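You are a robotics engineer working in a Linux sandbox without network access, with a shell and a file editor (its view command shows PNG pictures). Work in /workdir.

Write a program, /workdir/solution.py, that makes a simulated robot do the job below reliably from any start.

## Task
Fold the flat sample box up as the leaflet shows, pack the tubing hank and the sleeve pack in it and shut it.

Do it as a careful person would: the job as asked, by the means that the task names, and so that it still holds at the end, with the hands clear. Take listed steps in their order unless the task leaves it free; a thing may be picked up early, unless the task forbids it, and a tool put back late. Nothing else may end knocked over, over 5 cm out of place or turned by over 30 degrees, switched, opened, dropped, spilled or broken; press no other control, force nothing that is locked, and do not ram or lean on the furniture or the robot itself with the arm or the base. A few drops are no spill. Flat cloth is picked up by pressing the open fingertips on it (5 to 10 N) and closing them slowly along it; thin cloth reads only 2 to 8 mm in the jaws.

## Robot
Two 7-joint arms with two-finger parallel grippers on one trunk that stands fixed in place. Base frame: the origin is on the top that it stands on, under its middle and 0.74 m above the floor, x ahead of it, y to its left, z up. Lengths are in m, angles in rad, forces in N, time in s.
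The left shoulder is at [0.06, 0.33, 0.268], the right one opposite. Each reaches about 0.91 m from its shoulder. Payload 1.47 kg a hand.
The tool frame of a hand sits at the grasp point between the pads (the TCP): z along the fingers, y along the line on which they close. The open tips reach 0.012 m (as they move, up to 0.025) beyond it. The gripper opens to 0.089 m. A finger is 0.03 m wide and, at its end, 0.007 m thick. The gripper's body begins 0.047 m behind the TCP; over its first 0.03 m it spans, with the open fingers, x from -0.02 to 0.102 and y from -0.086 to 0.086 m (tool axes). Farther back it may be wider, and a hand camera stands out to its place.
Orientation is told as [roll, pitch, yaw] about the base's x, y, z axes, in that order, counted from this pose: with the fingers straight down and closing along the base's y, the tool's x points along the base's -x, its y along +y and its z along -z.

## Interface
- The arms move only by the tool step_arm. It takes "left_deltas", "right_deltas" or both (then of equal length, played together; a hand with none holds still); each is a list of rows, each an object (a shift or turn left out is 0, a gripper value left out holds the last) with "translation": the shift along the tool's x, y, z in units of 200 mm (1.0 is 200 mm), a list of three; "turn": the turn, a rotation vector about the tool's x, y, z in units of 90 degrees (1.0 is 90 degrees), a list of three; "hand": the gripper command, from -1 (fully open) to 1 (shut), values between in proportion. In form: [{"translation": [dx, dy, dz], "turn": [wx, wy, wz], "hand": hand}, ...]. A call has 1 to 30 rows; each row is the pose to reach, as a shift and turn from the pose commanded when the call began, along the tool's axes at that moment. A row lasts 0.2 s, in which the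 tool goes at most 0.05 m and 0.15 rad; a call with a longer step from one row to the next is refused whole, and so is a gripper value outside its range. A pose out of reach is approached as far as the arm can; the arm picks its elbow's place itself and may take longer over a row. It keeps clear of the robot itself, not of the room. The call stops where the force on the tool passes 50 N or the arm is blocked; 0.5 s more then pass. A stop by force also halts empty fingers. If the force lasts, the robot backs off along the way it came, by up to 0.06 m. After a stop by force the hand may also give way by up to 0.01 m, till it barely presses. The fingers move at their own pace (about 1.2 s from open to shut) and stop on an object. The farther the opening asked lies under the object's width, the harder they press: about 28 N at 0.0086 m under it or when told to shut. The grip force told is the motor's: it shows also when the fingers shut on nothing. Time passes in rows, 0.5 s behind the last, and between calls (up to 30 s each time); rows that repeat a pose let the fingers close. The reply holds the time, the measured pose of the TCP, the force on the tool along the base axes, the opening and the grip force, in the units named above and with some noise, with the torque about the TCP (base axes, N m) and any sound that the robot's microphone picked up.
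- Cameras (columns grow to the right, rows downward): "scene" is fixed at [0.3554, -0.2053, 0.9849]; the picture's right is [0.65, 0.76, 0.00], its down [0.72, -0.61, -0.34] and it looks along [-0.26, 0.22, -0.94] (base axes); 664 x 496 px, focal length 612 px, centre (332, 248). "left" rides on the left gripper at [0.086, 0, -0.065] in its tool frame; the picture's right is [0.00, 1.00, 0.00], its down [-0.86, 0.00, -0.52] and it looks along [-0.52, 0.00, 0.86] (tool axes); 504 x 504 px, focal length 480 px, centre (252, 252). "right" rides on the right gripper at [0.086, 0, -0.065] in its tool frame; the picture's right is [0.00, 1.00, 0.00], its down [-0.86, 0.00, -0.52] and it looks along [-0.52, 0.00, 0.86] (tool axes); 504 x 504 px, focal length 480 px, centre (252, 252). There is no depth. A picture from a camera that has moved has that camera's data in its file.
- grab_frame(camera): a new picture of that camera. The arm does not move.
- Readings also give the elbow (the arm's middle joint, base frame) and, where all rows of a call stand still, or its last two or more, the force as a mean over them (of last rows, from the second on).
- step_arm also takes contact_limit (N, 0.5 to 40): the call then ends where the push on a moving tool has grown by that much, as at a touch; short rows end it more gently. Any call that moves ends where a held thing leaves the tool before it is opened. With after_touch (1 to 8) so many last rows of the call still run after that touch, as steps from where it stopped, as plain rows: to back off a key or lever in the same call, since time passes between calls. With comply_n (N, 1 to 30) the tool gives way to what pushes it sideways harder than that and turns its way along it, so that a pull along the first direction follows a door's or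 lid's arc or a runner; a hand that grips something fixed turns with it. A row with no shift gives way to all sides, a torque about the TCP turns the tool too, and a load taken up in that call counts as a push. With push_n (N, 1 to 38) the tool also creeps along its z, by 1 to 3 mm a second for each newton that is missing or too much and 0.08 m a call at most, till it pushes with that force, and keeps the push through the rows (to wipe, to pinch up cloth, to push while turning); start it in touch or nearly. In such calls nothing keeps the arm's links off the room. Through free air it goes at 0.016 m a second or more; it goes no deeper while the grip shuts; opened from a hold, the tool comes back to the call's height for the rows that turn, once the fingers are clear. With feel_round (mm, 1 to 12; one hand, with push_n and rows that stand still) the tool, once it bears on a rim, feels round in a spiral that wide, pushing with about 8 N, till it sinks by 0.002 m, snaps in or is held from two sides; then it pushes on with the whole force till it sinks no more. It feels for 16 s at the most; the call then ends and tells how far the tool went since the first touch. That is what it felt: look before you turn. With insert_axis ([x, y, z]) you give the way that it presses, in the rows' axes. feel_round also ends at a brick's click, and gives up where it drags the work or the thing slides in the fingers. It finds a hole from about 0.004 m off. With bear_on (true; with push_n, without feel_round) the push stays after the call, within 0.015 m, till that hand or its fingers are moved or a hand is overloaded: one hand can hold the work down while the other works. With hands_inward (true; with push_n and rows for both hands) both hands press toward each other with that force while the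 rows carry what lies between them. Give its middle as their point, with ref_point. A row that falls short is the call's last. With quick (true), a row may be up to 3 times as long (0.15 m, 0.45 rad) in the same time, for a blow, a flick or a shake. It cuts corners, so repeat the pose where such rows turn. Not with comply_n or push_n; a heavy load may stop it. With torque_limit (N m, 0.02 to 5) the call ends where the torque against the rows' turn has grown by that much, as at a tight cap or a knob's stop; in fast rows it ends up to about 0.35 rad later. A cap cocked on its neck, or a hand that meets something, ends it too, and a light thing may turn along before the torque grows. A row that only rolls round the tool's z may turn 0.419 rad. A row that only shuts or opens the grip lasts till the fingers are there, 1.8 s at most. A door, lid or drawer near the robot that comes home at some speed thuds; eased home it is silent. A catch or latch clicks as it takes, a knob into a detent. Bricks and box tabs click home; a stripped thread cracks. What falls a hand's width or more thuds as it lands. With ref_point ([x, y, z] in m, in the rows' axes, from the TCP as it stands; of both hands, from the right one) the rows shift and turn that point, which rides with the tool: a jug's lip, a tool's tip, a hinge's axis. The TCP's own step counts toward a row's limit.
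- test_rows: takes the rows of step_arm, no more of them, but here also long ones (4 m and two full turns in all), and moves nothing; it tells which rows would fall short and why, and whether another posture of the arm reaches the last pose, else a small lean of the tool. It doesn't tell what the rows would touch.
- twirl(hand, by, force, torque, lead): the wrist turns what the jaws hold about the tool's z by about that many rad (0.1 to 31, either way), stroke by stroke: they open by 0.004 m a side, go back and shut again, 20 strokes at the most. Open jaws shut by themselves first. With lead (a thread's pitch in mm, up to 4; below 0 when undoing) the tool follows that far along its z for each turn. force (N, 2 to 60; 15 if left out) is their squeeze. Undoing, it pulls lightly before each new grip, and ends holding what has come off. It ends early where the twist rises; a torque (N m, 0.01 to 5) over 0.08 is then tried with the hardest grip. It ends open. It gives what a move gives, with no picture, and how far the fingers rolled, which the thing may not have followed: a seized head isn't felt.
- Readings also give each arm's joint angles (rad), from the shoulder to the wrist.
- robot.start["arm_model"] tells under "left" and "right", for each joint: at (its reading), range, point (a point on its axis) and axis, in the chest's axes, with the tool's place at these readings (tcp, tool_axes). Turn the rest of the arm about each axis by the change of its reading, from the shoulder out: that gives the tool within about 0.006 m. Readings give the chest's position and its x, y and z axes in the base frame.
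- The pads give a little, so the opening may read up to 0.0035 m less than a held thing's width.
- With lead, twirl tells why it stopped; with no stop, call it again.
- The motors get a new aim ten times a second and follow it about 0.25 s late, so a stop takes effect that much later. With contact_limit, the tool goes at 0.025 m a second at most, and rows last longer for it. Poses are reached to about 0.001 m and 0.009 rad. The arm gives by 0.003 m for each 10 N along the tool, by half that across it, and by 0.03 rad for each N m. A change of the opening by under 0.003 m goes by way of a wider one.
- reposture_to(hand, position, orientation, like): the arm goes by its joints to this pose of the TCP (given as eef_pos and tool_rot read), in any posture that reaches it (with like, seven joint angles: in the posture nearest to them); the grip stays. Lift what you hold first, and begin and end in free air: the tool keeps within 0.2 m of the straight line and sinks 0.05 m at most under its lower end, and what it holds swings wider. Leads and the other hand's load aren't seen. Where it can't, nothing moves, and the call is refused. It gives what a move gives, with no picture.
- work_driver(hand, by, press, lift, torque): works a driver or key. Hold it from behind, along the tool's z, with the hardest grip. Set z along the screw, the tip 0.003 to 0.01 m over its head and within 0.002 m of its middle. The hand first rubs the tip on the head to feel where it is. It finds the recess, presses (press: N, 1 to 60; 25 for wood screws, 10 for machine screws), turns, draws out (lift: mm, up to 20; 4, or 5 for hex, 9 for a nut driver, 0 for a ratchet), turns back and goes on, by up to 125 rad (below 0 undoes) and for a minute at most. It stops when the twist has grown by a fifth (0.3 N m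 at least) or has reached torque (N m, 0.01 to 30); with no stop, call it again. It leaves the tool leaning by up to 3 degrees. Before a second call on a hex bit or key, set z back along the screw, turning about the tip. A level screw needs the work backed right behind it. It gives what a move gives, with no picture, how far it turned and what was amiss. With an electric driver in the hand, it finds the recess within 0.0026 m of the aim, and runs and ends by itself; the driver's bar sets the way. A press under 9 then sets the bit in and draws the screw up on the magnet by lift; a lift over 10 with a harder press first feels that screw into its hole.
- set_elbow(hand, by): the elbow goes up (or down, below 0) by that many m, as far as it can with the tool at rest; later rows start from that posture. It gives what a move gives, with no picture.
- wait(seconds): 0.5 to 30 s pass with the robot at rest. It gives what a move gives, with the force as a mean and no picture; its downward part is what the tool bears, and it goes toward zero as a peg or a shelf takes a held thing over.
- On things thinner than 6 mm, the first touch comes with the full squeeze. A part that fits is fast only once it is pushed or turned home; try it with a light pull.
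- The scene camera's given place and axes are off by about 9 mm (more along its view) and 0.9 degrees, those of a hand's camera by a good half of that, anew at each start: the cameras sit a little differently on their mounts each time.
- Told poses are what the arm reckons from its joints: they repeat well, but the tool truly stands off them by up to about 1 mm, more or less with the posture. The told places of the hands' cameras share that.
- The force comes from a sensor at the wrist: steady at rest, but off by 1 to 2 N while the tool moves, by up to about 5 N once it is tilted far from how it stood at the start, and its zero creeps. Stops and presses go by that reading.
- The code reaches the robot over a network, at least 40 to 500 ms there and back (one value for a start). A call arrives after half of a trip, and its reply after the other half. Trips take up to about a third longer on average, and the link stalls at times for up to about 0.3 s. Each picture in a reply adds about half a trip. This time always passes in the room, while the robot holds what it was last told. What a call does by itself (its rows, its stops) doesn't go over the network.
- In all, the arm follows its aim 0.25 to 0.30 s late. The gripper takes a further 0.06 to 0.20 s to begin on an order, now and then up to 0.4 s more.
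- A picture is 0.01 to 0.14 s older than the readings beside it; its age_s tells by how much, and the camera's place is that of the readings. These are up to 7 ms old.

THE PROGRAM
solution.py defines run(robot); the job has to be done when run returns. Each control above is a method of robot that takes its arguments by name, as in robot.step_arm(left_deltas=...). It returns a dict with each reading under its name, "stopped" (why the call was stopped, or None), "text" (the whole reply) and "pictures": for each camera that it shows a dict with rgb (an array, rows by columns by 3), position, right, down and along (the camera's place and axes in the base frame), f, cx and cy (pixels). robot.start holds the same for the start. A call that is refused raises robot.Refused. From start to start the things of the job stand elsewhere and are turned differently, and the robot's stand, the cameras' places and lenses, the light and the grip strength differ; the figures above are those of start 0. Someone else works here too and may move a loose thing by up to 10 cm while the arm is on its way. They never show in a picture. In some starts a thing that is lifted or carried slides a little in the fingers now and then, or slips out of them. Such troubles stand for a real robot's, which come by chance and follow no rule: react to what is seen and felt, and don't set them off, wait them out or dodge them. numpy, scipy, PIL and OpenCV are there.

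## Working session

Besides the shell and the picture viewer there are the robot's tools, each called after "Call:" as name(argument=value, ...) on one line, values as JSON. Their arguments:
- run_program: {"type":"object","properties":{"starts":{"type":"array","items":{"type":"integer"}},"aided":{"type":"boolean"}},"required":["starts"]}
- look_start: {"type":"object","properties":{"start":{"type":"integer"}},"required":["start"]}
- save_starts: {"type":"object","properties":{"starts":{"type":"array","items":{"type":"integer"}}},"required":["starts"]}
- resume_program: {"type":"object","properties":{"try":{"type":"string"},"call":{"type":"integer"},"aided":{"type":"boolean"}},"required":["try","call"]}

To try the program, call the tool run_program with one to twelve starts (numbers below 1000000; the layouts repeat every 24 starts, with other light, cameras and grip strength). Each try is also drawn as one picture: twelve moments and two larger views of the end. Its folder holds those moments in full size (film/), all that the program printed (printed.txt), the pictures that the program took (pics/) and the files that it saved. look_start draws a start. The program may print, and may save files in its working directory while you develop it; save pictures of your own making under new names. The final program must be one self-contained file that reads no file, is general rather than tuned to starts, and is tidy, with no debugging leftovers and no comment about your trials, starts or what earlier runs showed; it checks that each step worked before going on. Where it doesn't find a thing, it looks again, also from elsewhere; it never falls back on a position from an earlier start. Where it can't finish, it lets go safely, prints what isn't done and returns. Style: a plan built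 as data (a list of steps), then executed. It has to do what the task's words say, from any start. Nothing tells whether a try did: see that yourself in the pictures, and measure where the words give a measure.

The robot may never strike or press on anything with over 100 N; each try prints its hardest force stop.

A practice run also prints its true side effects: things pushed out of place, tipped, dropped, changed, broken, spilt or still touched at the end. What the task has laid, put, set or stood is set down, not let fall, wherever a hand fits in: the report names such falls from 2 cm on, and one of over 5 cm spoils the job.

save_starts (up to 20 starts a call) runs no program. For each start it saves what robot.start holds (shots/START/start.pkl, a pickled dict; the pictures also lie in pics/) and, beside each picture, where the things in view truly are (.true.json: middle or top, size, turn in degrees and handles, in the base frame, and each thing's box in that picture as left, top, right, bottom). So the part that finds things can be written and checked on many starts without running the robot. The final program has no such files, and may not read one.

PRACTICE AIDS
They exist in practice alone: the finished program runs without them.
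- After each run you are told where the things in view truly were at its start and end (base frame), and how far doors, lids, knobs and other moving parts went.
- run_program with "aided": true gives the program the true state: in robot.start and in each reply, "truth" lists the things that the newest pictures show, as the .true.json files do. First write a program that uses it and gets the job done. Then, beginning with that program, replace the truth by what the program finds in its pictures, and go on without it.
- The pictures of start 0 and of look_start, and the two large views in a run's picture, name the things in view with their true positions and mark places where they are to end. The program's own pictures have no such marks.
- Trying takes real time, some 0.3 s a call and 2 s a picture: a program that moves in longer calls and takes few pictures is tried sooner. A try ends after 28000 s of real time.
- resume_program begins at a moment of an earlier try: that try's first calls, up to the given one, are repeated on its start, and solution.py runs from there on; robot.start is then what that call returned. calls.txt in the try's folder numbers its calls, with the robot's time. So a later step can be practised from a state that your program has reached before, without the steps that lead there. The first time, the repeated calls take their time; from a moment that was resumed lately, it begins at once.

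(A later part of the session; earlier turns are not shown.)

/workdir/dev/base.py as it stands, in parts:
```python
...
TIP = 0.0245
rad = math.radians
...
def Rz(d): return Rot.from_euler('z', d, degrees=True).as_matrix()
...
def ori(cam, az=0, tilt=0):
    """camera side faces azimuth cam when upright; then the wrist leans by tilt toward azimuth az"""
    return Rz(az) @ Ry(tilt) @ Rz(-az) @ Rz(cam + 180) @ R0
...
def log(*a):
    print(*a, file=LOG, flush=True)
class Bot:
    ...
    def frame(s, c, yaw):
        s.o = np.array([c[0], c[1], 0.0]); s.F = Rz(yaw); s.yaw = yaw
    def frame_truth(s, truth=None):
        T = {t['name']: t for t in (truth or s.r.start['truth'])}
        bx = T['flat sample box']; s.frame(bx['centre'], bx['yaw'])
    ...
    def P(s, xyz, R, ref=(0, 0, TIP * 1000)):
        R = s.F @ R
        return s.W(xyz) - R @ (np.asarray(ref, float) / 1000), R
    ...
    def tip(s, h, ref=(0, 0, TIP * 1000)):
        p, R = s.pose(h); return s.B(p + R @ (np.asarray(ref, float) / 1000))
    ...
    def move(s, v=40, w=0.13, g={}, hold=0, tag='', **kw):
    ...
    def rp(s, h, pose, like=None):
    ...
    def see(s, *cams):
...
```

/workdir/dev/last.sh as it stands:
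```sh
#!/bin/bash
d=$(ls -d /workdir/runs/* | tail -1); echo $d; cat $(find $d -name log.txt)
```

```bash
cd /workdir
cat > dev/e4.py <<'EOF'
def face(th, z):
    t = rad(th)
    if th <= 90: return -81.5 - 39 * math.cos(t) - 1.5 * math.sin(t)
    return -81.5 + (z - 1.5) * math.tan(t - math.pi / 2) - 1.5 / math.sin(t)
def run(robot):
    b = Bot(robot); b.frame([0.238,-0.025],92); P = b.P
    Ro = ori(180); Lo = ori(0, 0, 25)
    x = b.tip('right')[0]; z = 0.8
    b.move(left=[P([47, 0, 25], ori(0, 0, 15)), P([0, 0, 25], Lo), P([0, 0, 14], Lo)])
    b.move(left=P([0, 0, 0], Lo), contact_limit=4, v=2)
    b.move(left=P(b.tip('left') - [0, 0, 7], Lo), hold=2)
    b.move(right=P([x + 3.5, 0, z], Ro), v=1, hold=2)
    b.move(right=[P([x + 3.5 * (1 - a / 60) + 39 * (1 - math.cos(rad(a))), 0, z + 39 * math.sin(rad(a))], Ro) for a in range(3, 31, 3)], v=2, hold=2)
    b.see('right')
    for th in (45, 60, 90, 100, 110, 120):
        z = 20 if th < 90 else 28
        b.move(right=P([face(th, z) - 15.5, 0, z], Ro), v=3, hold=2); b.see('right')
        b.move(right=P([face(th - 40, z) - 15.5, 0, z], Ro), v=3, hold=2); b.see('right')
    robot.wait(seconds=20); b.see('right', 'scene')
EOF
cat dev/base.py dev/e4.py > solution.py
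```

```text
(no output)
```

Call:
resume_program(try="runs/011_start3", call=19, aided=true)

```text
start 3: the program ran to its end; ended at 113 s after 33 calls; force stops 0; side effects: flat box is still touched; picture: runs/014_start3/film.png
truly, at the start (base frame, m): flat sample box middle [0.197, -0.048, 0.002], turned 94.0 degrees; tubing hank middle [0.203, -0.279, 0.009], turned -18.0 degrees; flat sample box inside top [0.195, -0.048, 0.003], turned 94.0 degrees; sleeve pack middle [0.032, 0.187, 0.013], turned 43.0 degrees; flat sample box right front ear middle [0.276, 0.058, 0.002], turned to -0.0 degrees (shut 90.0, open 0.0); flat sample box inner wall middle [0.326, -0.04, 0.002], turned to 0.0 degrees (shut 90.0, open 0.0); flat sample box wall top middle [0.304, -0.041, 0.002], turned to -0.0 degrees (shut 90.0, open 0.0); flat sample box front wall middle [0.281, -0.043, 0.002], turned to -0.0 degrees (shut 90.0, open 0.0); flat sample box right side middle [0.191, 0.053, 0.002], turned to 0.0 degrees (shut 90.0, open 0.0); flat sample box left front ear middle [0.288, -0.144, 0.002], turned to -0.0 degrees (shut 90.0, open 0.0); flat sample box right back ear middle [0.108, 0.047, 0.002], turned to 0.0 degrees (shut 90.0, open 0.0); flat sample box left side middle [0.203, -0.149, 0.002], turned to 0.0 degrees (shut 90.0, open 0.0); flat sample box back wall middle [0.113, -0.053, 0.002], turned to -0.0 degrees (shut 90.0, open 0.0); flat sample box left back ear middle [0.121, -0.154, 0.002], turned to 0.0 degrees (shut 90.0, open 0.0)
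truly, at the end (base frame, m): flat sample box middle [0.239, -0.026, 0.002], turned 92.0 degrees; tubing hank middle [0.203, -0.279, 0.009], turned -18.0 degrees; sleeve pack middle [0.032, 0.187, 0.013], turned 43.0 degrees; flat sample box left side middle [0.243, -0.127, 0.002], turned to 0.2 degrees (shut 90.0, open 0.0); flat sample box back wall middle [0.155, -0.029, 0.002], turned to 0.1 degrees (shut 90.0, open 0.0); flat sample box front wall middle [0.322, -0.022, 0.002], turned to 0.0 degrees (shut 90.0, open 0.0); flat sample box right side middle [0.234, 0.075, 0.002], turned to 0.1 degrees (shut 90.0, open 0.0); flat sample box left back ear middle [0.16, -0.13, 0.002], turned to 0.1 degrees (shut 90.0, open 0.0); flat sample box left front ear middle [0.328, -0.123, 0.002], turned to -0.0 degrees (shut 90.0, open 0.0); flat sample box wall top middle [0.345, -0.022, 0.002], turned to -0.0 degrees (shut 90.0, open 0.0); flat sample box right back ear middle [0.151, 0.071, 0.002], turned to 0.1 degrees (shut 90.0, open 0.0); flat sample box right front ear middle [0.319, 0.078, 0.002], turned to 0.0 degrees (shut 90.0, open 0.0); flat sample box inner wall middle [0.368, -0.021, 0.002], turned to -0.0 degrees (shut 90.0, open 0.0); flat sample box lid middle [0.076, -0.033, 0.002], turned to -0.1 degrees (shut 90.0, open 0.0); flat sample box left lid wing middle [0.078, -0.124, 0.002], turned to -0.0 degrees (shut 90.0, open 0.0); flat sample box right lid wing middle [0.07, 0.058, 0.002], turned to 0.0 degrees (shut 90.0, open 0.0)
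truly, parts that move: flat sample box right front ear turns from 90 (shut) to 0 (open) degrees: -0 at the start, -0 to -0 on the way, 0 at the end; flat sample box inner wall turns from 90 (shut) to 0 (open) degrees: 0 at the start, 0 to 0 on the way, -0 at the end; flat sample box wall top turns from 90 (shut) to 0 (open) degrees: -0 at the start, -0 to -0 on the way, -0 at the end; flat sample box front wall turns from 90 (shut) to 0 (open) degrees: -0 at the start, -0 to -0 on the way, 0 at the end; flat sample box right side turns from 90 (shut) to 0 (open) degrees: 0 at the start, 0 to 0.1 on the way, 0.1 at the end; flat sample box left front ear turns from 90 (shut) to 0 (open) degrees: -0 at the start, -0 to -0 on the way, -0 at the end; flat sample box right back ear turns from 90 (shut) to 0 (open) degrees: 0 at the start, 0 to 0.1 on the way, 0.1 at the end; flat sample box left side turns from 90 (shut) to 0 (open) degrees: 0 at the start, 0 to 0.2 on the way, 0.2 at the end
```

```bash
cd /workdir; dev/last.sh | cut -c1-90
```

```text
/workdir/runs/014_start3
#1  l tip [-0.3 -0.2 13.6] err [-0.3 -0.2 -0.4] 0.004 F [ 0.5 -0.  -0.2] gap 0.0
  stopped stopped in row 4 (left hand): the force 
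#2  l tip [-0.5  0.4  9.2] err [-0.5  0.4  9.2] 0.004 F [ 0.6 -0.   0.3] gap 0.0
#3  l tip [-0.4  0.3  8.7] err [ 0.1 -0.1  6.5] 0.004 F [ 6.1 -0.4 21. ] gap 0.0
#4  r tip [-135.6   -0.1    0.7] err [-2.6 -0.1 -0.1] 0.010 F [-7.5 -1.6  1.9] gap 0.0
#5  r tip [-128.9   -0.5   19.9] err [ 0.6 -0.5 -0.4] 0.003 F [ 0.3  0.3 -0.1] gap 0.0
#6 SEE {'box': ([0.0, 0.0, 2.0], 92.0, 0), 'LS': 0, 'BW': 0, 'FW': 0, 'RS': 0, 'LBE': 0, '
#7  r tip [-126.    -0.3   19.9] err [-0.3 -0.3 -0.1] 0.003 F [0.5 0.3 0. ] gap 0.0
#8 SEE {'box': ([0.0, 0.0, 2.0], 92.0, 0), 'LS': 0, 'BW': 0, 'FW': 0, 'LBE': 0, 'RS': 0, '
#9  r tip [-135.6   -0.5   19.9] err [ 0.4 -0.5 -0.1] 0.003 F [ 0.3  0.1 -0. ] gap 0.0
#10 SEE {'box': ([0.0, 0.0, 2.0], 92.0, 0), 'LS': 0, 'BW': 0, 'FW': 0, 'RS': 0, 'LBE': 0, 
#11  r tip [-117.6   -0.3   19.8] err [ 0.2 -0.3 -0.2] 0.003 F [ 0.   0.2 -0.1] gap 0.0
#12 SEE {'box': ([0.0, 0.0, 2.0], 92.0, 0), 'LS': 0, 'BW': 0, 'FW': 0, 'LBE': 0, 'RS': 0, 
#13  r tip [-133.6   -0.2   19.8] err [ 0.6 -0.2 -0.2] 0.003 F [-0.1 -0.  -0.2] gap 0.0
#14 SEE {'box': ([-1.0, 0.0, 2.0], 92.0, 0), 'LS': 0, 'BW': 0, 'FW': 0, 'RS': 0, 'LBE': 0,
#15  r tip [-98.1   0.3  27.8] err [ 0.4  0.3 -0.2] 0.003 F [ 0.2  0.  -0.2] gap 0.0
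#16 SEE {'box': ([-1.0, 0.0, 2.0], 92.0, 0), 'LS': 0, 'BW': 0, 'FW': 0, 'RS': 0, 'LBE': 0,
#17  r tip [-122.7   -0.3   28.1] err [ 0.6 -0.3  0.1] 0.003 F [0.4 0.3 0. ] gap 0.0
#18 SEE {'box': ([-1.0, 0.0, 2.0], 92.0, 0), 'LS': 0, 'BW': 0, 'FW': 0, 'RS': 0, 'LBE': 0,
#19  r tip [-94.   -0.4  27.9] err [-0.2 -0.4 -0.1] 0.003 F [-0.  -0.2 -0.1] gap 0.0
#20 SEE {'box': ([-1.0, 0.0, 2.0], 92.0, 0), 'LS': 0, 'BW': 0, 'FW': 0, 'RS': 0, 'LBE': 0,
#21  r tip [-117.6   -0.3   28.1] err [ 0.2 -0.3  0.1] 0.003 F [ 0.4  0.3 -0. ] gap 0.0
#22 SEE {'box': ([-1.0, 0.0, 2.0], 92.0, 0), 'LS': 0, 'BW': 0, 'FW': 0, 'RS': 0, 'LBE': 0,
#23  r tip [-88.5  -0.2  28. ] err [ 0.4 -0.2  0. ] 0.003 F [ 0.1 -0.1  0.3] gap 0.0
#24 SEE {'box': ([-1.0, 0.0, 2.0], 92.0, 0), 'LS': 0, 'BW': 0, 'FW': 0, 'RS': 0, 'LBE': 0,
#25  r tip [-111.3   -0.6   28.2] err [ 0.5 -0.6  0.2] 0.003 F [ 0.3  0.2 -0.1] gap 0.0
#26 SEE {'box': ([-1.0, 0.0, 2.0], 92.0, 0), 'LS': 0, 'BW': 0, 'FW': 0, 'RS': 0, 'LBE': 0,
#27  r tip [-83.3  -0.1  28.2] err [ 0.1 -0.1  0.2] 0.003 F [ 0.1 -0.1  0.1] gap 0.0
#28 SEE {'box': ([-1.0, 0.0, 2.0], 92.0, 0), 'LS': 0, 'BW': 0, 'FW': 0, 'RS': 0, 'LBE': 0,
#29  r tip [-105.2   -0.2   28.3] err [ 0.  -0.2  0.3] 0.003 F [ 0.2  0.1 -0. ] gap 0.0
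#30 SEE {'box': ([-1.0, 0.0, 2.0], 92.0, 0), 'LS': 0, 'BW': 0, 'FW': 0, 'RS': 0, 'LBE': 0,
#32 SEE {'box': ([-1.0, -1.0, 2.0], 92.0, 0), 'LS': 0, 'BW': 0, 'FW': 0, 'RS': 0, 'LBE': 0
```

```bash
cd /workdir; cat > dev/e4.py <<'EOF'
def run(robot):
    b = Bot(robot); b.frame([0.238,-0.025],92); P = b.P
    Ro = ori(180)
    x = -136.5; z = 0.8
    b.move(right=P([x + 3.5, 0, z], Ro), v=1, hold=2)
    for a in (1.5,3,4.5,6,8,10,12,15,18,21,25,30):
        b.move(right=P([x + 3.5 + 39 * (1 - math.cos(rad(a))), 0, z + 39 * math.sin(rad(a))], Ro), v=1, hold=2)
        r = b.see('right')
        if a > 8 and r['LS'] < 3: break
EOF
cat dev/base.py dev/e4.py > solution.py
```

```text
(no output)
```

Call:
resume_program(try="runs/014_start3", call=22, aided=true)

```text
start 3: the program ran to its end; ended at 65 s after 17 calls; force stops 0; side effects: flat box is still touched; picture: runs/015_start3/film.png
truly, at the start (base frame, m): flat sample box middle [0.197, -0.048, 0.002], turned 94.0 degrees; tubing hank middle [0.203, -0.279, 0.009], turned -18.0 degrees; flat sample box inside top [0.195, -0.048, 0.003], turned 94.0 degrees; sleeve pack middle [0.032, 0.187, 0.013], turned 43.0 degrees; flat sample box right front ear middle [0.276, 0.058, 0.002], turned to -0.0 degrees (shut 90.0, open 0.0); flat sample box inner wall middle [0.326, -0.04, 0.002], turned to 0.0 degrees (shut 90.0, open 0.0); flat sample box wall top middle [0.304, -0.041, 0.002], turned to -0.0 degrees (shut 90.0, open 0.0); flat sample box front wall middle [0.281, -0.043, 0.002], turned to -0.0 degrees (shut 90.0, open 0.0); flat sample box right side middle [0.191, 0.053, 0.002], turned to 0.0 degrees (shut 90.0, open 0.0); flat sample box left front ear middle [0.288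, -0.144, 0.002], turned to -0.0 degrees (shut 90.0, open 0.0); flat sample box right back ear middle [0.108, 0.047, 0.002], turned to 0.0 degrees (shut 90.0, open 0.0); flat sample box left side middle [0.203, -0.149, 0.002], turned to 0.0 degrees (shut 90.0, open 0.0); flat sample box back wall middle [0.113, -0.053, 0.002], turned to -0.0 degrees (shut 90.0, open 0.0); flat sample box left back ear middle [0.121, -0.154, 0.002], turned to 0.0 degrees (shut 90.0, open 0.0)
truly, at the end (base frame, m): flat sample box middle [0.238, -0.025, 0.002], turned 92.0 degrees; tubing hank middle [0.203, -0.279, 0.009], turned -18.0 degrees; sleeve pack middle [0.032, 0.187, 0.013], turned 43.0 degrees; flat sample box left side middle [0.242, -0.126, 0.002], turned to 0.0 degrees (shut 90.0, open 0.0); flat sample box back wall middle [0.155, -0.029, 0.002], turned to 0.1 degrees (shut 90.0, open 0.0); flat sample box front wall middle [0.322, -0.022, 0.002], turned to 0.0 degrees (shut 90.0, open 0.0); flat sample box left back ear middle [0.159, -0.129, 0.002], turned to 0.1 degrees (shut 90.0, open 0.0); flat sample box right side middle [0.234, 0.076, 0.002], turned to 0.1 degrees (shut 90.0, open 0.0); flat sample box left front ear middle [0.327, -0.123, 0.002], turned to 0.0 degrees (shut 90.0, open 0.0); flat sample box wall top middle [0.345, -0.021, 0.002], turned to -0.0 degrees (shut 90.0, open 0.0); flat sample box right back ear middle [0.151, 0.072, 0.002], turned to 0.1 degrees (shut 90.0, open 0.0); flat sample box right front ear middle [0.319, 0.079, 0.002], turned to 0.0 degrees (shut 90.0, open 0.0); flat sample box inner wall middle [0.367, -0.02, 0.002], turned to -0.0 degrees (shut 90.0, open 0.0); flat sample box lid middle [0.076, -0.032, 0.002],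 turned to -0.0 degrees (shut 90.0, open 0.0); flat sample box left lid wing middle [0.077, -0.123, 0.002], turned to -0.0 degrees (shut 90.0, open 0.0); flat sample box right lid wing middle [0.07, 0.059, 0.002], turned to 0.0 degrees (shut 90.0, open 0.0)
truly, parts that move: flat sample box right front ear turns from 90 (shut) to 0 (open) degrees: -0 at the start, -0 to -0 on the way, 0 at the end; flat sample box inner wall turns from 90 (shut) to 0 (open) degrees: 0 at the start, 0 to 0 on the way, -0 at the end; flat sample box wall top turns from 90 (shut) to 0 (open) degrees: -0 at the start, -0 to -0 on the way, -0 at the end; flat sample box front wall turns from 90 (shut) to 0 (open) degrees: -0 at the start, -0 to -0 on the way, 0 at the end; flat sample box right side turns from 90 (shut) to 0 (open) degrees: 0 at the start, 0 to 0.1 on the way, 0.1 at the end; flat sample box left front ear turns from 90 (shut) to 0 (open) degrees: -0 at the start, -0 to -0 on the way, 0 at the end; flat sample box right back ear turns from 90 (shut) to 0 (open) degrees: 0 at the start, 0 to 0.1 on the way, 0.1 at the end; flat sample box left side turns from 90 (shut) to 0 (open) degrees: 0 at the start, 0 to 8.5 on the way, 0 at the end
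```

```bash
cd /workdir; dev/last.sh | cut -c1-80; sed -n 17,24p runs/014_start3/calls.txt
```

```text
/workdir/runs/015_start3
#1  r tip [-135.7   -0.3    0.8] err [-2.7 -0.3  0. ] 0.010 F [-7.5 -1.6  1.9] g
#2  r tip [-135.6   -0.3    1.2] err [-2.7 -0.3 -0.6] 0.011 F [-7.1 -2.4 -0.2] g
#3 SEE {'box': ([0.0, 0.0, 2.0], 92.0, 0), 'LS': 0, 'BW': 0, 'FW': 0, 'LBE': 0, 
#4  r tip [-135.4   -0.1    1.5] err [-2.5 -0.1 -1.3] 0.011 F [-7.  -2.4 -0.4] g
#5 SEE {'box': ([0.0, 0.0, 2.0], 92.0, 0), 'LS': 1, 'BW': 0, 'FW': 0, 'LBE': 0, 
#6  r tip [-135.3    0.1    2.6] err [-2.4  0.1 -1.3] 0.011 F [-6.5 -2.3 -1. ] g
#7 SEE {'box': ([0.0, 0.0, 2.0], 92.0, 0), 'LS': 3, 'BW': 0, 'FW': 0, 'LBE': 0, 
#8  r tip [-135.4    0.2    3.9] err [-2.6  0.2 -1. ] 0.011 F [-6.5 -2.4 -1.2] g
#9 SEE {'box': ([0.0, 0.0, 2.0], 92.0, 0), 'LS': 5, 'BW': 0, 'FW': 0, 'LBE': 0, 
#10  r tip [-135.2    0.5    4.6] err [-2.6  0.5 -1.6] 0.012 F [-5.8 -0.3 -1.4] 
#11 SEE {'box': ([0.0, 0.0, 2.0], 92.0, 0), 'LS': 6, 'BW': 0, 'FW': 0, 'LBE': 0,
#12  r tip [-135.1    0.5    6. ] err [-2.7  0.5 -1.6] 0.012 F [-5.8 -0.4 -1.9] 
#13 SEE {'box': ([0.0, 0.0, 2.0], 92.0, 0), 'LS': 7, 'BW': 0, 'FW': 0, 'LBE': 0,
#14  r tip [-134.9    0.5    7.3] err [-2.8  0.5 -1.6] 0.012 F [-5.7 -0.5 -2. ] 
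#15 SEE {'box': ([0.0, 0.0, 2.0], 92.0, 0), 'LS': 8, 'BW': 0, 'FW': 0, 'LBE': 0,
#16  r tip [-131.8   -0.4   10.8] err [-0.1 -0.4 -0.1] 0.003 F [-1.9  0.2 -0.8] 
#17 SEE {'box': ([0.0, 0.0, 2.0], 92.0, 0), 'LS': 0, 'BW': 0, 'FW': 0, 'LBE': 0,
17 37.2 s step_arm
18 40.6 s step_arm
19 42.3 s step_arm
20 43.9 s step_arm
21 45.5 s step_arm
22 46.9 s step_arm
23 48.9 s step_arm
24 53.1 s step_arm
```

```bash
cd /workdir; cat > dev/e4.py <<'EOF'
def face(th, z):
    t = rad(th)
    if th <= 90: return -81.5 - 39 * math.cos(t) - 1.5 * math.sin(t)
    return -81.5 + (z - 1.5) * math.tan(t - math.pi / 2) - 1.5 / math.sin(t)
def run(robot):
    b = Bot(robot); b.frame([0.238,-0.025],92); P = b.P
    Ro = ori(180)
    x = -136.5; z = 0.5; d = 6
    b.move(right=P([x + d, 0, z], Ro), v=1, hold=2)
    arc = lambda a: P([x + 39 - (39 - d) * math.cos(rad(a)), 0, z + (39 - d) * math.sin(rad(a))], Ro)
    for a in (10, 20, 30, 40):
        b.move(right=[arc(a - k) for k in (7.5, 5, 2.5, 0)], v=2, hold=2)
        r = b.see('right')
    b.move(right=P([-140, 0, 18], Ro), v=3, hold=2); r = b.see('right')
    if r['LS'] < 15: return
    b.move(right=P([-140, 0, 5], Ro), v=3, hold=2)
    for th in (45, 60, 90, 100, 110, 120):
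        z = 15 if th < 90 else 28
        b.move(right=P([face(th, z) - 15.5, 0, z], Ro), v=3, hold=2); b.see('right')
        b.move(right=P([face(th - 35, z) - 15.5, 0, z], Ro), v=3, hold=2); b.see('right')
    robot.wait(seconds=20); b.see('right', 'scene')
EOF
cat dev/base.py dev/e4.py > solution.py
```

```text
(no output)
```

Call:
resume_program(try="runs/014_start3", call=22, aided=true)

```text
start 3: the program ran to its end; ended at 62 s after 11 calls; force stops 0; side effects: flat box is still touched; picture: runs/016_start3/film.png
truly, at the start (base frame, m): flat sample box middle [0.197, -0.048, 0.002], turned 94.0 degrees; tubing hank middle [0.203, -0.279, 0.009], turned -18.0 degrees; flat sample box inside top [0.195, -0.048, 0.003], turned 94.0 degrees; sleeve pack middle [0.032, 0.187, 0.013], turned 43.0 degrees; flat sample box right front ear middle [0.276, 0.058, 0.002], turned to -0.0 degrees (shut 90.0, open 0.0); flat sample box inner wall middle [0.326, -0.04, 0.002], turned to 0.0 degrees (shut 90.0, open 0.0); flat sample box wall top middle [0.304, -0.041, 0.002], turned to -0.0 degrees (shut 90.0, open 0.0); flat sample box front wall middle [0.281, -0.043, 0.002], turned to -0.0 degrees (shut 90.0, open 0.0); flat sample box right side middle [0.191, 0.053, 0.002], turned to 0.0 degrees (shut 90.0, open 0.0); flat sample box left front ear middle [0.288, -0.144, 0.002], turned to -0.0 degrees (shut 90.0, open 0.0); flat sample box right back ear middle [0.108, 0.047, 0.002], turned to 0.0 degrees (shut 90.0, open 0.0); flat sample box left side middle [0.203, -0.149, 0.002], turned to 0.0 degrees (shut 90.0, open 0.0); flat sample box back wall middle [0.113, -0.053, 0.002], turned to -0.0 degrees (shut 90.0, open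 0.0); flat sample box left back ear middle [0.121, -0.154, 0.002], turned to 0.0 degrees (shut 90.0, open 0.0)
truly, at the end (base frame, m): flat sample box middle [0.238, -0.025, 0.002], turned 92.0 degrees; tubing hank middle [0.203, -0.279, 0.009], turned -18.0 degrees; sleeve pack middle [0.032, 0.187, 0.013], turned 43.0 degrees; flat sample box left side middle [0.242, -0.126, 0.005], turned to 10.1 degrees (shut 90.0, open 0.0); flat sample box back wall middle [0.154, -0.028, 0.002], turned to 0.1 degrees (shut 90.0, open 0.0); flat sample box front wall middle [0.322, -0.022, 0.002], turned to 0.0 degrees (shut 90.0, open 0.0); flat sample box right side middle [0.234, 0.076, 0.002], turned to 0.1 degrees (shut 90.0, open 0.0); flat sample box left back ear middle [0.159, -0.128, 0.005], turned to 0.1 degrees (shut 90.0, open 0.0); flat sample box left front ear middle [0.327, -0.122, 0.005], turned to 0.0 degrees (shut 90.0, open 0.0); flat sample box wall top middle [0.345, -0.021, 0.002], turned to -0.0 degrees (shut 90.0, open 0.0); flat sample box right back ear middle [0.151, 0.073, 0.002], turned to 0.1 degrees (shut 90.0, open 0.0); flat sample box right front ear middle [0.319, 0.079, 0.002], turned to 0.0 degrees (shut 90.0, open 0.0); flat sample box inner wall middle [0.367, -0.02, 0.002], turned to -0.0 degrees (shut 90.0, open 0.0); flat sample box lid middle [0.076, -0.031, 0.002], turned to -0.0 degrees (shut 90.0, open 0.0); flat sample box left lid wing middle [0.077, -0.122, 0.002], turned to -0.0 degrees (shut 90.0, open 0.0); flat sample box right lid wing middle [0.07, 0.06, 0.002], turned to 0.0 degrees (shut 90.0, open 0.0)
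truly, parts that move: flat sample box right front ear turns from 90 (shut) to 0 (open) degrees: -0 at the start, -0 to -0 on the way, 0 at the end; flat sample box inner wall turns from 90 (shut) to 0 (open) degrees: 0 at the start, 0 to 0 on the way, -0 at the end; flat sample box wall top turns from 90 (shut) to 0 (open) degrees: -0 at the start, -0 to -0 on the way, -0 at the end; flat sample box front wall turns from 90 (shut) to 0 (open) degrees: -0 at the start, -0 to -0 on the way, 0 at the end; flat sample box right side turns from 90 (shut) to 0 (open) degrees: 0 at the start, 0 to 0.1 on the way, 0.1 at the end; flat sample box left front ear turns from 90 (shut) to 0 (open) degrees: -0 at the start, -0 to -0 on the way, 0 at the end; flat sample box right back ear turns from 90 (shut) to 0 (open) degrees: 0 at the start, 0 to 0.1 on the way, 0.1 at the end; flat sample box left side turns from 90 (shut) to 0 (open) degrees: 0 at the start, 0 to 28.7 on the way, 10.1 at the end
```

```bash
cd /workdir; dev/last.sh | sed -E "s/SEE.*('LS': [-0-9]+).*/\1/; s/gap.*//" | paste - - 
```

```text
/workdir/runs/016_start3	#1  r tip [-135.5   -0.1    0.9] err [-5.  -0.1  0.4] 0.016 F [-12.4  -2.7   3.2] 
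#2  r tip [-135.2    0.4    4.5] err [-5.2  0.4 -1.7] 0.017 F [-10.5  -1.9  -1.1] 	#3 'LS': 5
#4  r tip [-134.     0.8    9.3] err [-5.5  0.8 -2.5] 0.018 F [-11.7  -2.4  -1.6] 	#5 'LS': 13
#6  r tip [-132.4    1.4   14.6] err [-6.3  1.4 -2.4] 0.020 F [-12.8  -0.7  -0.1] 	#7 'LS': 20
#8  r tip [-130.     1.5   20.1] err [-7.2  1.5 -1.6] 0.021 F [-14.2   0.2   2.8] 	#9 'LS': 29
#10  r tip [-139.9   -0.2   17.9] err [ 0.1 -0.2 -0.1] 0.004 F [ 0.1 -0.2  0.1] 	#11 'LS': 10
```

```bash
cd /workdir; cat > dev/e4.py <<'EOF'
def face(th, z):
    t = rad(th)
    if th <= 90: return -81.5 - 39 * math.cos(t) - 1.5 * math.sin(t)
    return -81.5 + (z - 1.5) * math.tan(t - math.pi / 2) - 1.5 / math.sin(t)
def run(robot):
    b = Bot(robot); b.frame([0.238,-0.025],92); P = b.P
    Ro = ori(180)
    b.move(right=P([-140, 0, 1.5], Ro), v=3, hold=2)
    b.move(right=[P([face(a, 0) - 15.5 + 2, 0, 39 * math.sin(rad(a)) - 5], Ro) for a in range(10, 41, 5)], v=3, hold=2); b.see('right')
    for th in (45, 60, 75, 90, 105, 120, 135):
        z = 15 if th < 90 else 28 if th < 130 else 24
        b.move(right=P([face(th, z) - 15.5, 0, z], Ro), v=3, hold=2); b.see('right')
        b.move(right=P([face(th * 0.45, z) - 15.5, 0, z], Ro), v=3, hold=2); b.see('right')
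    robot.wait(seconds=20); b.see('right', 'scene')
EOF
cat dev/base.py dev/e4.py > solution.py
```

```text
(no output)
```

Call:
resume_program(try="runs/016_start3", call=33, aided=true)

```text
start 3: the program ran to its end; ended at 139 s after 34 calls; force stops 0; side effects: flat box is still touched; picture: runs/017_start3/film.png
truly, at the start (base frame, m): flat sample box middle [0.197, -0.048, 0.002], turned 94.0 degrees; tubing hank middle [0.203, -0.279, 0.009], turned -18.0 degrees; flat sample box inside top [0.195, -0.048, 0.003], turned 94.0 degrees; sleeve pack middle [0.032, 0.187, 0.013], turned 43.0 degrees; flat sample box right front ear middle [0.276, 0.058, 0.002], turned to -0.0 degrees (shut 90.0, open 0.0); flat sample box inner wall middle [0.326, -0.04, 0.002], turned to 0.0 degrees (shut 90.0, open 0.0); flat sample box wall top middle [0.304, -0.041, 0.002], turned to -0.0 degrees (shut 90.0, open 0.0); flat sample box front wall middle [0.281, -0.043, 0.002], turned to -0.0 degrees (shut 90.0, open 0.0); flat sample box right side middle [0.191, 0.053, 0.002], turned to 0.0 degrees (shut 90.0, open 0.0); flat sample box left front ear middle [0.288, -0.144, 0.002], turned to -0.0 degrees (shut 90.0, open 0.0); flat sample box right back ear middle [0.108, 0.047, 0.002], turned to 0.0 degrees (shut 90.0, open 0.0); flat sample box left side middle [0.203, -0.149, 0.002], turned to 0.0 degrees (shut 90.0, open 0.0); flat sample box back wall middle [0.113, -0.053, 0.002], turned to -0.0 degrees (shut 90.0, open 0.0); flat sample box left back ear middle [0.121, -0.154, 0.002], turned to 0.0 degrees (shut 90.0, open 0.0)
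truly, at the end (base frame, m): flat sample box middle [0.238, -0.026, 0.002], turned 92.0 degrees; tubing hank middle [0.203, -0.279, 0.009], turned -18.0 degrees; sleeve pack middle [0.032, 0.187, 0.013], turned 43.0 degrees; flat sample box left side middle [0.242, -0.127, 0.007], turned to 15.1 degrees (shut 90.0, open 0.0); flat sample box back wall middle [0.155, -0.029, 0.002], turned to 0.1 degrees (shut 90.0, open 0.0); flat sample box front wall middle [0.322, -0.023, 0.002], turned to 0.0 degrees (shut 90.0, open 0.0); flat sample box left back ear middle [0.159, -0.129, 0.007], turned to 0.1 degrees (shut 90.0, open 0.0); flat sample box right side middle [0.235, 0.075, 0.002], turned to 0.1 degrees (shut 90.0, open 0.0); flat sample box left front ear middle [0.327, -0.123, 0.007], turned to -0.0 degrees (shut 90.0, open 0.0); flat sample box wall top middle [0.345, -0.022, 0.002], turned to -0.0 degrees (shut 90.0, open 0.0); flat sample box right back ear middle [0.152, 0.072, 0.002], turned to 0.1 degrees (shut 90.0, open 0.0); flat sample box right front ear middle [0.319, 0.078, 0.002], turned to 0.0 degrees (shut 90.0, open 0.0); flat sample box inner wall middle [0.367, -0.021, 0.002], turned to -0.0 degrees (shut 90.0, open 0.0); flat sample box lid middle [0.076, -0.032, 0.002], turned to -0.1 degrees (shut 90.0, open 0.0); flat sample box left lid wing middle [0.077, -0.123, 0.002], turned to -0.0 degrees (shut 90.0, open 0.0); flat sample box right lid wing middle [0.07, 0.059, 0.002], turned to 0.0 degrees (shut 90.0, open 0.0)
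truly, parts that move: flat sample box right front ear turns from 90 (shut) to 0 (open) degrees: -0 at the start, -0 to -0 on the way, 0 at the end; flat sample box inner wall turns from 90 (shut) to 0 (open) degrees: 0 at the start, 0 to 0 on the way, -0 at the end; flat sample box wall top turns from 90 (shut) to 0 (open) degrees: -0 at the start, -0 to -0 on the way, -0 at the end; flat sample box front wall turns from 90 (shut) to 0 (open) degrees: -0 at the start, -0 to -0 on the way, 0 at the end; flat sample box right side turns from 90 (shut) to 0 (open) degrees: 0 at the start, 0 to 0.1 on the way, 0.1 at the end; flat sample box left front ear turns from 90 (shut) to 0 (open) degrees: -0 at the start, -0 to -0 on the way, -0 at the end; flat sample box right back ear turns from 90 (shut) to 0 (open) degrees: 0 at the start, 0 to 0.1 on the way, 0.1 at the end; flat sample box left side turns from 90 (shut) to 0 (open) degrees: 0 at the start, 0 to 36.2 on the way, 15.1 at the end
```

```bash
cd /workdir; dev/last.sh | sed -E "s/SEE.*('LS': [-0-9]+).*/\1/; s/gap.*//" | paste - - 
```

```text
/workdir/runs/017_start3	#1  r tip [-139.9    0.2    2.1] err [0.1 0.2 0.6] 0.005 F [-0.   0.2 -0.1] 
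#2  r tip [-128.4    0.8   18.7] err [-2.6  0.8 -1.4] 0.005 F [-4.7 -1.  -2.1] 	#3 'LS': 36
#4  r tip [-130.5    0.8   14.9] err [-4.8  0.8 -0.1] 0.008 F [-11.2  -0.3   3.3] 	#5 'LS': 30
#6  r tip [-133.5    0.3   14.7] err [ 0.6  0.3 -0.3] 0.005 F [-0.1  0.3 -0.1] 	#7 'LS': 15
#8  r tip [-117.5    0.2   15.4] err [0.3 0.2 0.4] 0.005 F [ 0.3  0.1 -0.3] 	#9 'LS': 15
#10  r tip [-132.     0.4   15.4] err [0.4 0.4 0.4] 0.005 F [0.5 0.3 0. ] 	#11 'LS': 15
#12  r tip [-108.     0.    15.3] err [0.5 0.  0.3] 0.005 F [ 0.2 -0.1 -0.1] 	#13 'LS': 15
#14  r tip [-129.7   -0.    15.3] err [ 0.6 -0.   0.3] 0.005 F [0.1 0.2 0.1] 	#15 'LS': 15
#16  r tip [-98.1  -0.3  28.3] err [ 0.4 -0.3  0.3] 0.005 F [ 0.1 -0.1 -0.3] 	#17 'LS': 15
#18  r tip [-127.2    0.1   28.4] err [0.5 0.1 0.4] 0.005 F [ 0.3  0.2 -0.1] 	#19 'LS': 15
#20  r tip [-91.3  -0.3  28.2] err [ 0.1 -0.3  0.2] 0.005 F [0.1 0.3 0.1] 	#21 'LS': 15
#22  r tip [-124.3   -0.4   28.2] err [ 0.3 -0.4  0.2] 0.005 F [0.1 0.2 0.1] 	#23 'LS': 15
#24  r tip [-82.9   0.2  28.2] err [0.5 0.2 0.2] 0.005 F [ 0.2  0.  -0.2] 	#25 'LS': 15
#26  r tip [-120.7   -0.    28.5] err [ 0.5 -0.   0.5] 0.005 F [0.4 0.3 0.1] 	#27 'LS': 15
#28  r tip [-76.5  -0.6  24.7] err [ 0.1 -0.6  0.7] 0.005 F [ 0.   0.3 -0.1] 	#29 'LS': 15
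#30  r tip [-116.8    0.4   24.4] err [0.5 0.4 0.4] 0.005 F [ 0.3 -0.2 -0.2] 	#31 'LS': 15
#33 'LS': 15	
```

```bash
cd /workdir; cat > dev/e4.py <<'EOF'
def face(th, z):
    t = rad(th)
    if th <= 90: return -81.5 - 39 * math.cos(t) - 1.5 * math.sin(t)
    return -81.5 + (z - 1.5) * math.tan(t - math.pi / 2) - 1.5 / math.sin(t)
def run(robot):
    b = Bot(robot); b.frame([0.238,-0.025],92); P = b.P
    Ro = ori(180); now = 10
    Z = lambda a: 39 * math.sin(rad(a)) - 5 if a < 60 else 28.8 if a < 125 else 24
    for th in (60, 90, 105, 120, 135):
        b.move(right=P([face(now, 28) - 20, 0, max(1.5, Z(now) - 3)], Ro), v=3)
        b.move(right=[P([face(a, Z(a)) - 15.5 + 1.5, 0, Z(a)], Ro) for a in list(range(now, th, 5)) + [th]], v=3, hold=2); b.see('right')
        b.move(right=P([face(th * 0.4, 28) - 15.5, 0, Z(th)], Ro), v=3, hold=2); now = b.see('right')['LS']
    robot.wait(seconds=20); b.see('right', 'scene')
EOF
cat dev/base.py dev/e4.py > solution.py
```

```text
(no output)
```

Call:
resume_program(try="runs/016_start3", call=33, aided=true)

```text
start 3: the program ran to its end; ended at 147 s after 33 calls; force stops 0; side effects: flat box is still touched; picture: runs/018_start3/film.png
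truly, at the start (base frame, m): flat sample box middle [0.197, -0.048, 0.002], turned 94.0 degrees; tubing hank middle [0.203, -0.279, 0.009], turned -18.0 degrees; flat sample box inside top [0.195, -0.048, 0.003], turned 94.0 degrees; sleeve pack middle [0.032, 0.187, 0.013], turned 43.0 degrees; flat sample box right front ear middle [0.276, 0.058, 0.002], turned to -0.0 degrees (shut 90.0, open 0.0); flat sample box inner wall middle [0.326, -0.04, 0.002], turned to 0.0 degrees (shut 90.0, open 0.0); flat sample box wall top middle [0.304, -0.041, 0.002], turned to -0.0 degrees (shut 90.0, open 0.0); flat sample box front wall middle [0.281, -0.043, 0.002], turned to -0.0 degrees (shut 90.0, open 0.0); flat sample box right side middle [0.191, 0.053, 0.002], turned to 0.0 degrees (shut 90.0, open 0.0); flat sample box left front ear middle [0.288, -0.144, 0.002], turned to -0.0 degrees (shut 90.0, open 0.0); flat sample box right back ear middle [0.108, 0.047, 0.002], turned to 0.0 degrees (shut 90.0, open 0.0); flat sample box left side middle [0.203, -0.149, 0.002], turned to 0.0 degrees (shut 90.0, open 0.0); flat sample box back wall middle [0.113, -0.053, 0.002], turned to -0.0 degrees (shut 90.0, open 0.0); flat sample box left back ear middle [0.121, -0.154, 0.002], turned to 0.0 degrees (shut 90.0, open 0.0)
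truly, at the end (base frame, m): flat sample box middle [0.238, -0.026, 0.002], turned 92.0 degrees; tubing hank middle [0.203, -0.279, 0.009], turned -18.0 degrees; flat sample box inside top [0.237, -0.026, 0.003], turned 92.0 degrees; sleeve pack middle [0.032, 0.187, 0.013], turned 43.0 degrees; flat sample box left side middle [0.241, -0.112, 0.021], turned to 75.0 degrees (shut 90.0, open 0.0); flat sample box back wall middle [0.155, -0.029, 0.002], turned to 0.1 degrees (shut 90.0, open 0.0); flat sample box front wall middle [0.322, -0.023, 0.002], turned to 0.0 degrees (shut 90.0, open 0.0); flat sample box left back ear middle [0.159, -0.116, 0.02], turned to -1.2 degrees (shut 90.0, open 0.0); flat sample box right side middle [0.235, 0.075, 0.002], turned to 0.1 degrees (shut 90.0, open 0.0); flat sample box left front ear middle [0.326, -0.11, 0.02], turned to -1.2 degrees (shut 90.0, open 0.0); flat sample box wall top middle [0.345, -0.022, 0.002], turned to -0.0 degrees (shut 90.0, open 0.0); flat sample box right back ear middle [0.152, 0.072, 0.002], turned to 0.1 degrees (shut 90.0, open 0.0); flat sample box right front ear middle [0.319, 0.078, 0.002], turned to 0.0 degrees (shut 90.0, open 0.0); flat sample box inner wall middle [0.367, -0.021, 0.002], turned to -0.0 degrees (shut 90.0, open 0.0); flat sample box lid middle [0.076, -0.032, 0.002], turned to -0.1 degrees (shut 90.0, open 0.0); flat sample box left lid wing middle [0.077, -0.123, 0.002], turned to -0.0 degrees (shut 90.0, open 0.0)
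truly, parts that move: flat sample box right front ear turns from 90 (shut) to 0 (open) degrees: -0 at the start, -0 to -0 on the way, 0 at the end; flat sample box inner wall turns from 90 (shut) to 0 (open) degrees: 0 at the start, 0 to 0 on the way, -0 at the end; flat sample box wall top turns from 90 (shut) to 0 (open) degrees: -0 at the start, -0 to -0 on the way, -0 at the end; flat sample box front wall turns from 90 (shut) to 0 (open) degrees: -0 at the start, -0 to -0 on the way, 0 at the end; flat sample box right side turns from 90 (shut) to 0 (open) degrees: 0 at the start, 0 to 0.1 on the way, 0.1 at the end; flat sample box left front ear turns from 90 (shut) to 0 (open) degrees: -0 at the start, -1.2 to -0 on the way, -1.2 at the end; flat sample box right back ear turns from 90 (shut) to 0 (open) degrees: 0 at the start, 0 to 0.1 on the way, 0.1 at the end; flat sample box left side turns from 90 (shut) to 0 (open) degrees: 0 at the start, 0 to 134.8 on the way, 75 at the end
```

```bash
cd /workdir; dev/last.sh | sed -E "s/SEE.*('LS': [-0-9]+).*/\1/; s/gap.*//" 
```

```text
/workdir/runs/018_start3
#1  r tip [-140.     0.3    1.6] err [0.2 0.3 0.1] 0.005 F [-0.1  0.3  0. ] 
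#3  r tip [-118.6    0.9   29.3] err [-2.3  0.9  0.5] 0.003 F [-6.6  1.8  2.7] 
#4 'LS': 58
#5  r tip [-133.1    0.1   28.9] err [0.2 0.1 0.1] 0.005 F [ 0.1  0.3 -0.2] 
#6 'LS': 27
#7  r tip [-136.9    0.     9.9] err [0.1 0.  0.2] 0.005 F [-0.2  0.   0. ] 
#9  r tip [-98.   -0.   28.8] err [-1. -0.  0.] 0.003 F [-3.6 -0.1  0.5] 
#10 'LS': 90
#11  r tip [-129.2   -0.4   28.8] err [ 0.3 -0.4  0. ] 0.005 F [0.2 0.3 0. ] 
#12 'LS': 46
#13  r tip [-128.7    0.    20.3] err [1.  0.  0.2] 0.005 F [0.5 0.4 0.2] 
#15  r tip [-91.    0.2  28.4] err [-1.3  0.2 -0.4] 0.003 F [-4.3 -0.4 -0.5] 
#16 'LS': 105
#17  r tip [-126.     0.6   29.4] err [0.9 0.6 0.6] 0.005 F [0.  0.1 0.1] 
#18 'LS': 56
#19  r tip [-123.7    0.5   25. ] err [0.8 0.5 0.7] 0.005 F [ 0.3  0.1 -0.1] 
#21  r tip [-82.2   0.4  29. ] err [-0.7  0.4  0.2] 0.003 F [-3.5 -0.2  0.2] 
#22 'LS': 121
#23  r tip [-123.8   -0.5   29.2] err [ 0.4 -0.5  0.4] 0.005 F [ 0.2  0.1 -0. ] 
#24 'LS': 65
#25  r tip [-118.2    0.    26. ] err [1.1 0.  0.2] 0.005 F [0. 0. 0.] 
#27  r tip [-76.6   0.   24.1] err [-1.5  0.   0.1] 0.003 F [-5.  -0.4  1.3] 
#28 'LS': 135
#29  r tip [-121.1    0.    24.5] err [0.1 0.  0.5] 0.005 F [ 0.4 -0.  -0.1] 
#30 'LS': 75
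#32 'LS': 75
```

```bash
cd /workdir
cat > dev/e4.py <<'EOF'
def corner(th, r):
    t = rad(th); return [-81.5 - r * math.cos(t) - 1.5 * math.sin(t) - 15.5, 0, 1.5 + r * math.sin(t) - 1.5 * math.cos(t)]
def run(robot):
    b = Bot(robot); b.frame([0.238,-0.026],92); P = b.P
    Ro = ori(180); Lo = ori(0, 0, 25)
    b.move(left=[P([0, 0, 20], Lo), P([40, 0, 20], Lo), P([40, 0, 10], Lo), P([40, 0, 5], Lo)], v=5, hold=2)
    for th, w in ((135, 0), (135, 25), (150, 0), (165, 0), (178, 0), (178, 20)):
        b.move(right=[P(corner(a, 30), Ro) for a in list(range(75, th, 10)) + [th]], v=6, hold=2); b.see('right')
        if w: robot.wait(seconds=w)
        b.move(right=[P(corner(a, 30), Ro) for a in range(th, 60, -10)], v=6, hold=2); b.see('right')
    b.see('scene')
EOF
cat dev/base.py dev/e4.py > solution.py
```

```text
(no output)
```

Call:
resume_program(try="runs/018_start3", call=63, aided=true)

```text
start 3: the program ran to its end; ended at 219 s after 28 calls; force stops 0; side effects: flat box is still touched; picture: runs/019_start3/film.png
truly, at the start (base frame, m): flat sample box middle [0.197, -0.048, 0.002], turned 94.0 degrees; tubing hank middle [0.203, -0.279, 0.009], turned -18.0 degrees; flat sample box inside top [0.195, -0.048, 0.003], turned 94.0 degrees; sleeve pack middle [0.032, 0.187, 0.013], turned 43.0 degrees; flat sample box right front ear middle [0.276, 0.058, 0.002], turned to -0.0 degrees (shut 90.0, open 0.0); flat sample box inner wall middle [0.326, -0.04, 0.002], turned to 0.0 degrees (shut 90.0, open 0.0); flat sample box wall top middle [0.304, -0.041, 0.002], turned to -0.0 degrees (shut 90.0, open 0.0); flat sample box front wall middle [0.281, -0.043, 0.002], turned to -0.0 degrees (shut 90.0, open 0.0);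 flat sample box right side middle [0.191, 0.053, 0.002], turned to 0.0 degrees (shut 90.0, open 0.0); flat sample box left front ear middle [0.288, -0.144, 0.002], turned to -0.0 degrees (shut 90.0, open 0.0); flat sample box right back ear middle [0.108, 0.047, 0.002], turned to 0.0 degrees (shut 90.0, open 0.0); flat sample box left side middle [0.203, -0.149, 0.002], turned to 0.0 degrees (shut 90.0, open 0.0); flat sample box back wall middle [0.113, -0.053, 0.002], turned to -0.0 degrees (shut 90.0, open 0.0); flat sample box left back ear middle [0.121, -0.154, 0.002], turned to 0.0 degrees (shut 90.0, open 0.0)
truly, at the end (base frame, m): flat sample box middle [0.239, -0.026, 0.001], turned 93.0 degrees; tubing hank middle [0.203, -0.279, 0.009], turned -18.0 degrees; flat sample box inside top [0.238, -0.026, 0.003], turned 93.0 degrees; sleeve pack middle [0.032, 0.187, 0.013], turned 43.0 degrees; flat sample box left side middle [0.243, -0.105, 0.021], turned to 96.9 degrees (shut 90.0, open 0.0); flat sample box right side middle [0.235, 0.076, 0.002], turned to 0.3 degrees (shut 90.0, open 0.0); flat sample box left back ear middle [0.167, -0.124, 0.023], turned to -45.3 degrees (shut 90.0, open 0.0); flat sample box left front ear middle [0.321, -0.118, 0.023], turned to -45.3 degrees (shut 90.0, open 0.0); flat sample box right back ear middle [0.152, 0.072, 0.002], turned to 0.6 degrees (shut 90.0, open 0.0); flat sample box front wall middle [0.323, -0.022, 0.002], turned to 0.1 degrees (shut 90.0, open 0.0); flat sample box back wall middle [0.156, -0.029, 0.002], turned to 0.3 degrees (shut 90.0, open 0.0); flat sample box right front ear middle [0.32, 0.079, 0.002], turned to 0.0 degrees (shut 90.0, open 0.0); flat sample box wall top middle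 [0.346, -0.021, 0.002], turned to -0.0 degrees (shut 90.0, open 0.0); flat sample box inner wall middle [0.368, -0.02, 0.002], turned to -0.0 degrees (shut 90.0, open 0.0); flat sample box left lid wing middle [0.079, -0.124, 0.002], turned to -0.0 degrees (shut 90.0, open 0.0); flat sample box right lid wing middle [0.071, 0.058, 0.002], turned to -0.0 degrees (shut 90.0, open 0.0)
truly, parts that move: flat sample box right front ear turns from 90 (shut) to 0 (open) degrees: -0 at the start, -0 to -0 on the way, 0 at the end; flat sample box inner wall turns from 90 (shut) to 0 (open) degrees: 0 at the start, 0 to 0 on the way, -0 at the end; flat sample box wall top turns from 90 (shut) to 0 (open) degrees: -0 at the start, -0 to -0 on the way, -0 at the end; flat sample box front wall turns from 90 (shut) to 0 (open) degrees: -0 at the start, -0 to 0.1 on the way, 0.1 at the end; flat sample box right side turns from 90 (shut) to 0 (open) degrees: 0 at the start, 0 to 0.3 on the way, 0.3 at the end; flat sample box left front ear turns from 90 (shut) to 0 (open) degrees: -0 at the start, -78.9 to -0 on the way, -45.3 at the end; flat sample box right back ear turns from 90 (shut) to 0 (open) degrees: 0 at the start, 0 to 0.6 on the way, 0.6 at the end; flat sample box left side turns from 90 (shut) to 0 (open) degrees: 0 at the start, 0 to 162 on the way, 96.9 at the end
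```

```bash
cd /workdir; dev/last.sh | sed -E "s/SEE.*('LS': [-0-9]+).*/\1/; s/gap.*//" 
```

```text
/workdir/runs/019_start3
#1  l tip [41.  -0.7  8.3] err [ 1.  -0.7  3.3] 0.009 F [10.2 -0.2 38.1] 
#2  r tip [-76.7   0.5  23.6] err [ 0.2  0.5 -0.2] 0.005 F [-2.9 -0.5  1.1] 
#3 'LS': 134
#4  r tip [-110.8    0.6   27.7] err [ 0.2  0.6 -0.4] 0.003 F [ 0.   0.1 -0.1] 
#5 'LS': 77
#6  r tip [-76.8   0.4  23.7] err [ 0.1  0.4 -0.1] 0.005 F [-2.6  0.   1. ] 
#7 'LS': 134
#8  r tip [-111.1    0.4   28.2] err [-0.1  0.4  0.1] 0.003 F [-0.1  0.1 -0.2] 
#9 'LS': 80
#10  r tip [-73.6   0.3  19.7] err [-1.9  0.3  1.9] 0.008 F [-10.7   1.9  11.9] 
#11 'LS': 144
#12  r tip [-108.7    0.1   29.2] err [0.  0.1 0. ] 0.004 F [ 0.1 -0.1  0. ] 
#13 'LS': 83
#14  r tip [-70.1   0.1  13.9] err [-1.7  0.1  3.2] 0.008 F [-16.5   5.4  24.8] 
#15 'LS': 159
#16  r tip [-110.7    0.1   27.5] err [ 0.4  0.1 -0.6] 0.004 F [-0.2  0.2  0. ] 
#17 'LS': 89
#18  r tip [-68.8  -0.2  11.5] err [-1.7 -0.2  7.5] 0.007 F [-20.6   9.1  36. ] 
#19 'LS': 162
#20  r tip [-109.1    0.6   28.6] err [ 0.5  0.6 -0.2] 0.003 F [-0.1  0.1  0. ] 
#21 'LS': 94
#22  r tip [-68.9   0.1  11.4] err [-1.8  0.1  7.4] 0.009 F [-21.1   9.6  36.8] 
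#23 'LS': 162
#24  r tip [-109.1    0.    28.5] err [ 0.5  0.  -0.3] 0.003 F [0.2 0.3 0.1] 
#25 'LS': 97
#26 'LS': 97
```

```bash
cd /workdir
cat > dev/e4.py <<'EOF'
def run(robot):
    b = Bot(robot); b.frame_truth(); P = b.P
    Lo = ori(90); O = (0, 0, 12)
    b.rp('left', P([0, 0, 100], Lo))
    b.move(left=P([0, 0, 12], Lo, O), hold=2)
    b.move(left=P([0, 0, -2], Lo, O), contact_limit=4, v=2)
    z = b.tip('left', O)[2]
    for dz, d, a, v in ((1, (40, 0), 0, 5), (3, (40, 0), 0, 5), (7, (-40, 0), 0, 5), (3, (-40, 0), 0, 40), (3, (40, 0), 0, 1), (3, (0, 0), -20, 5), (3, (0,-30), 0, 5), (7, (0,0), 20, 5)):
        b.move(left=[P([0, 0, 10], Lo, O), P([0, 0, z - dz], Lo, O)], hold=2, v=8)
        b.move(left=P([*d, z - dz], Rz(a) @ Lo, O), v=v, w=0.05, hold=2)
        b.move(left=P([*d, 50], Rz(a) @ Lo, O))
        log(dz, d, a, v, b.see('left')['box'], b.yaw); b.frame(b.seen['centre'], b.seen['yaw'])
EOF
cat dev/base.py dev/e4.py > solution.py
```

```text
(no output)
```

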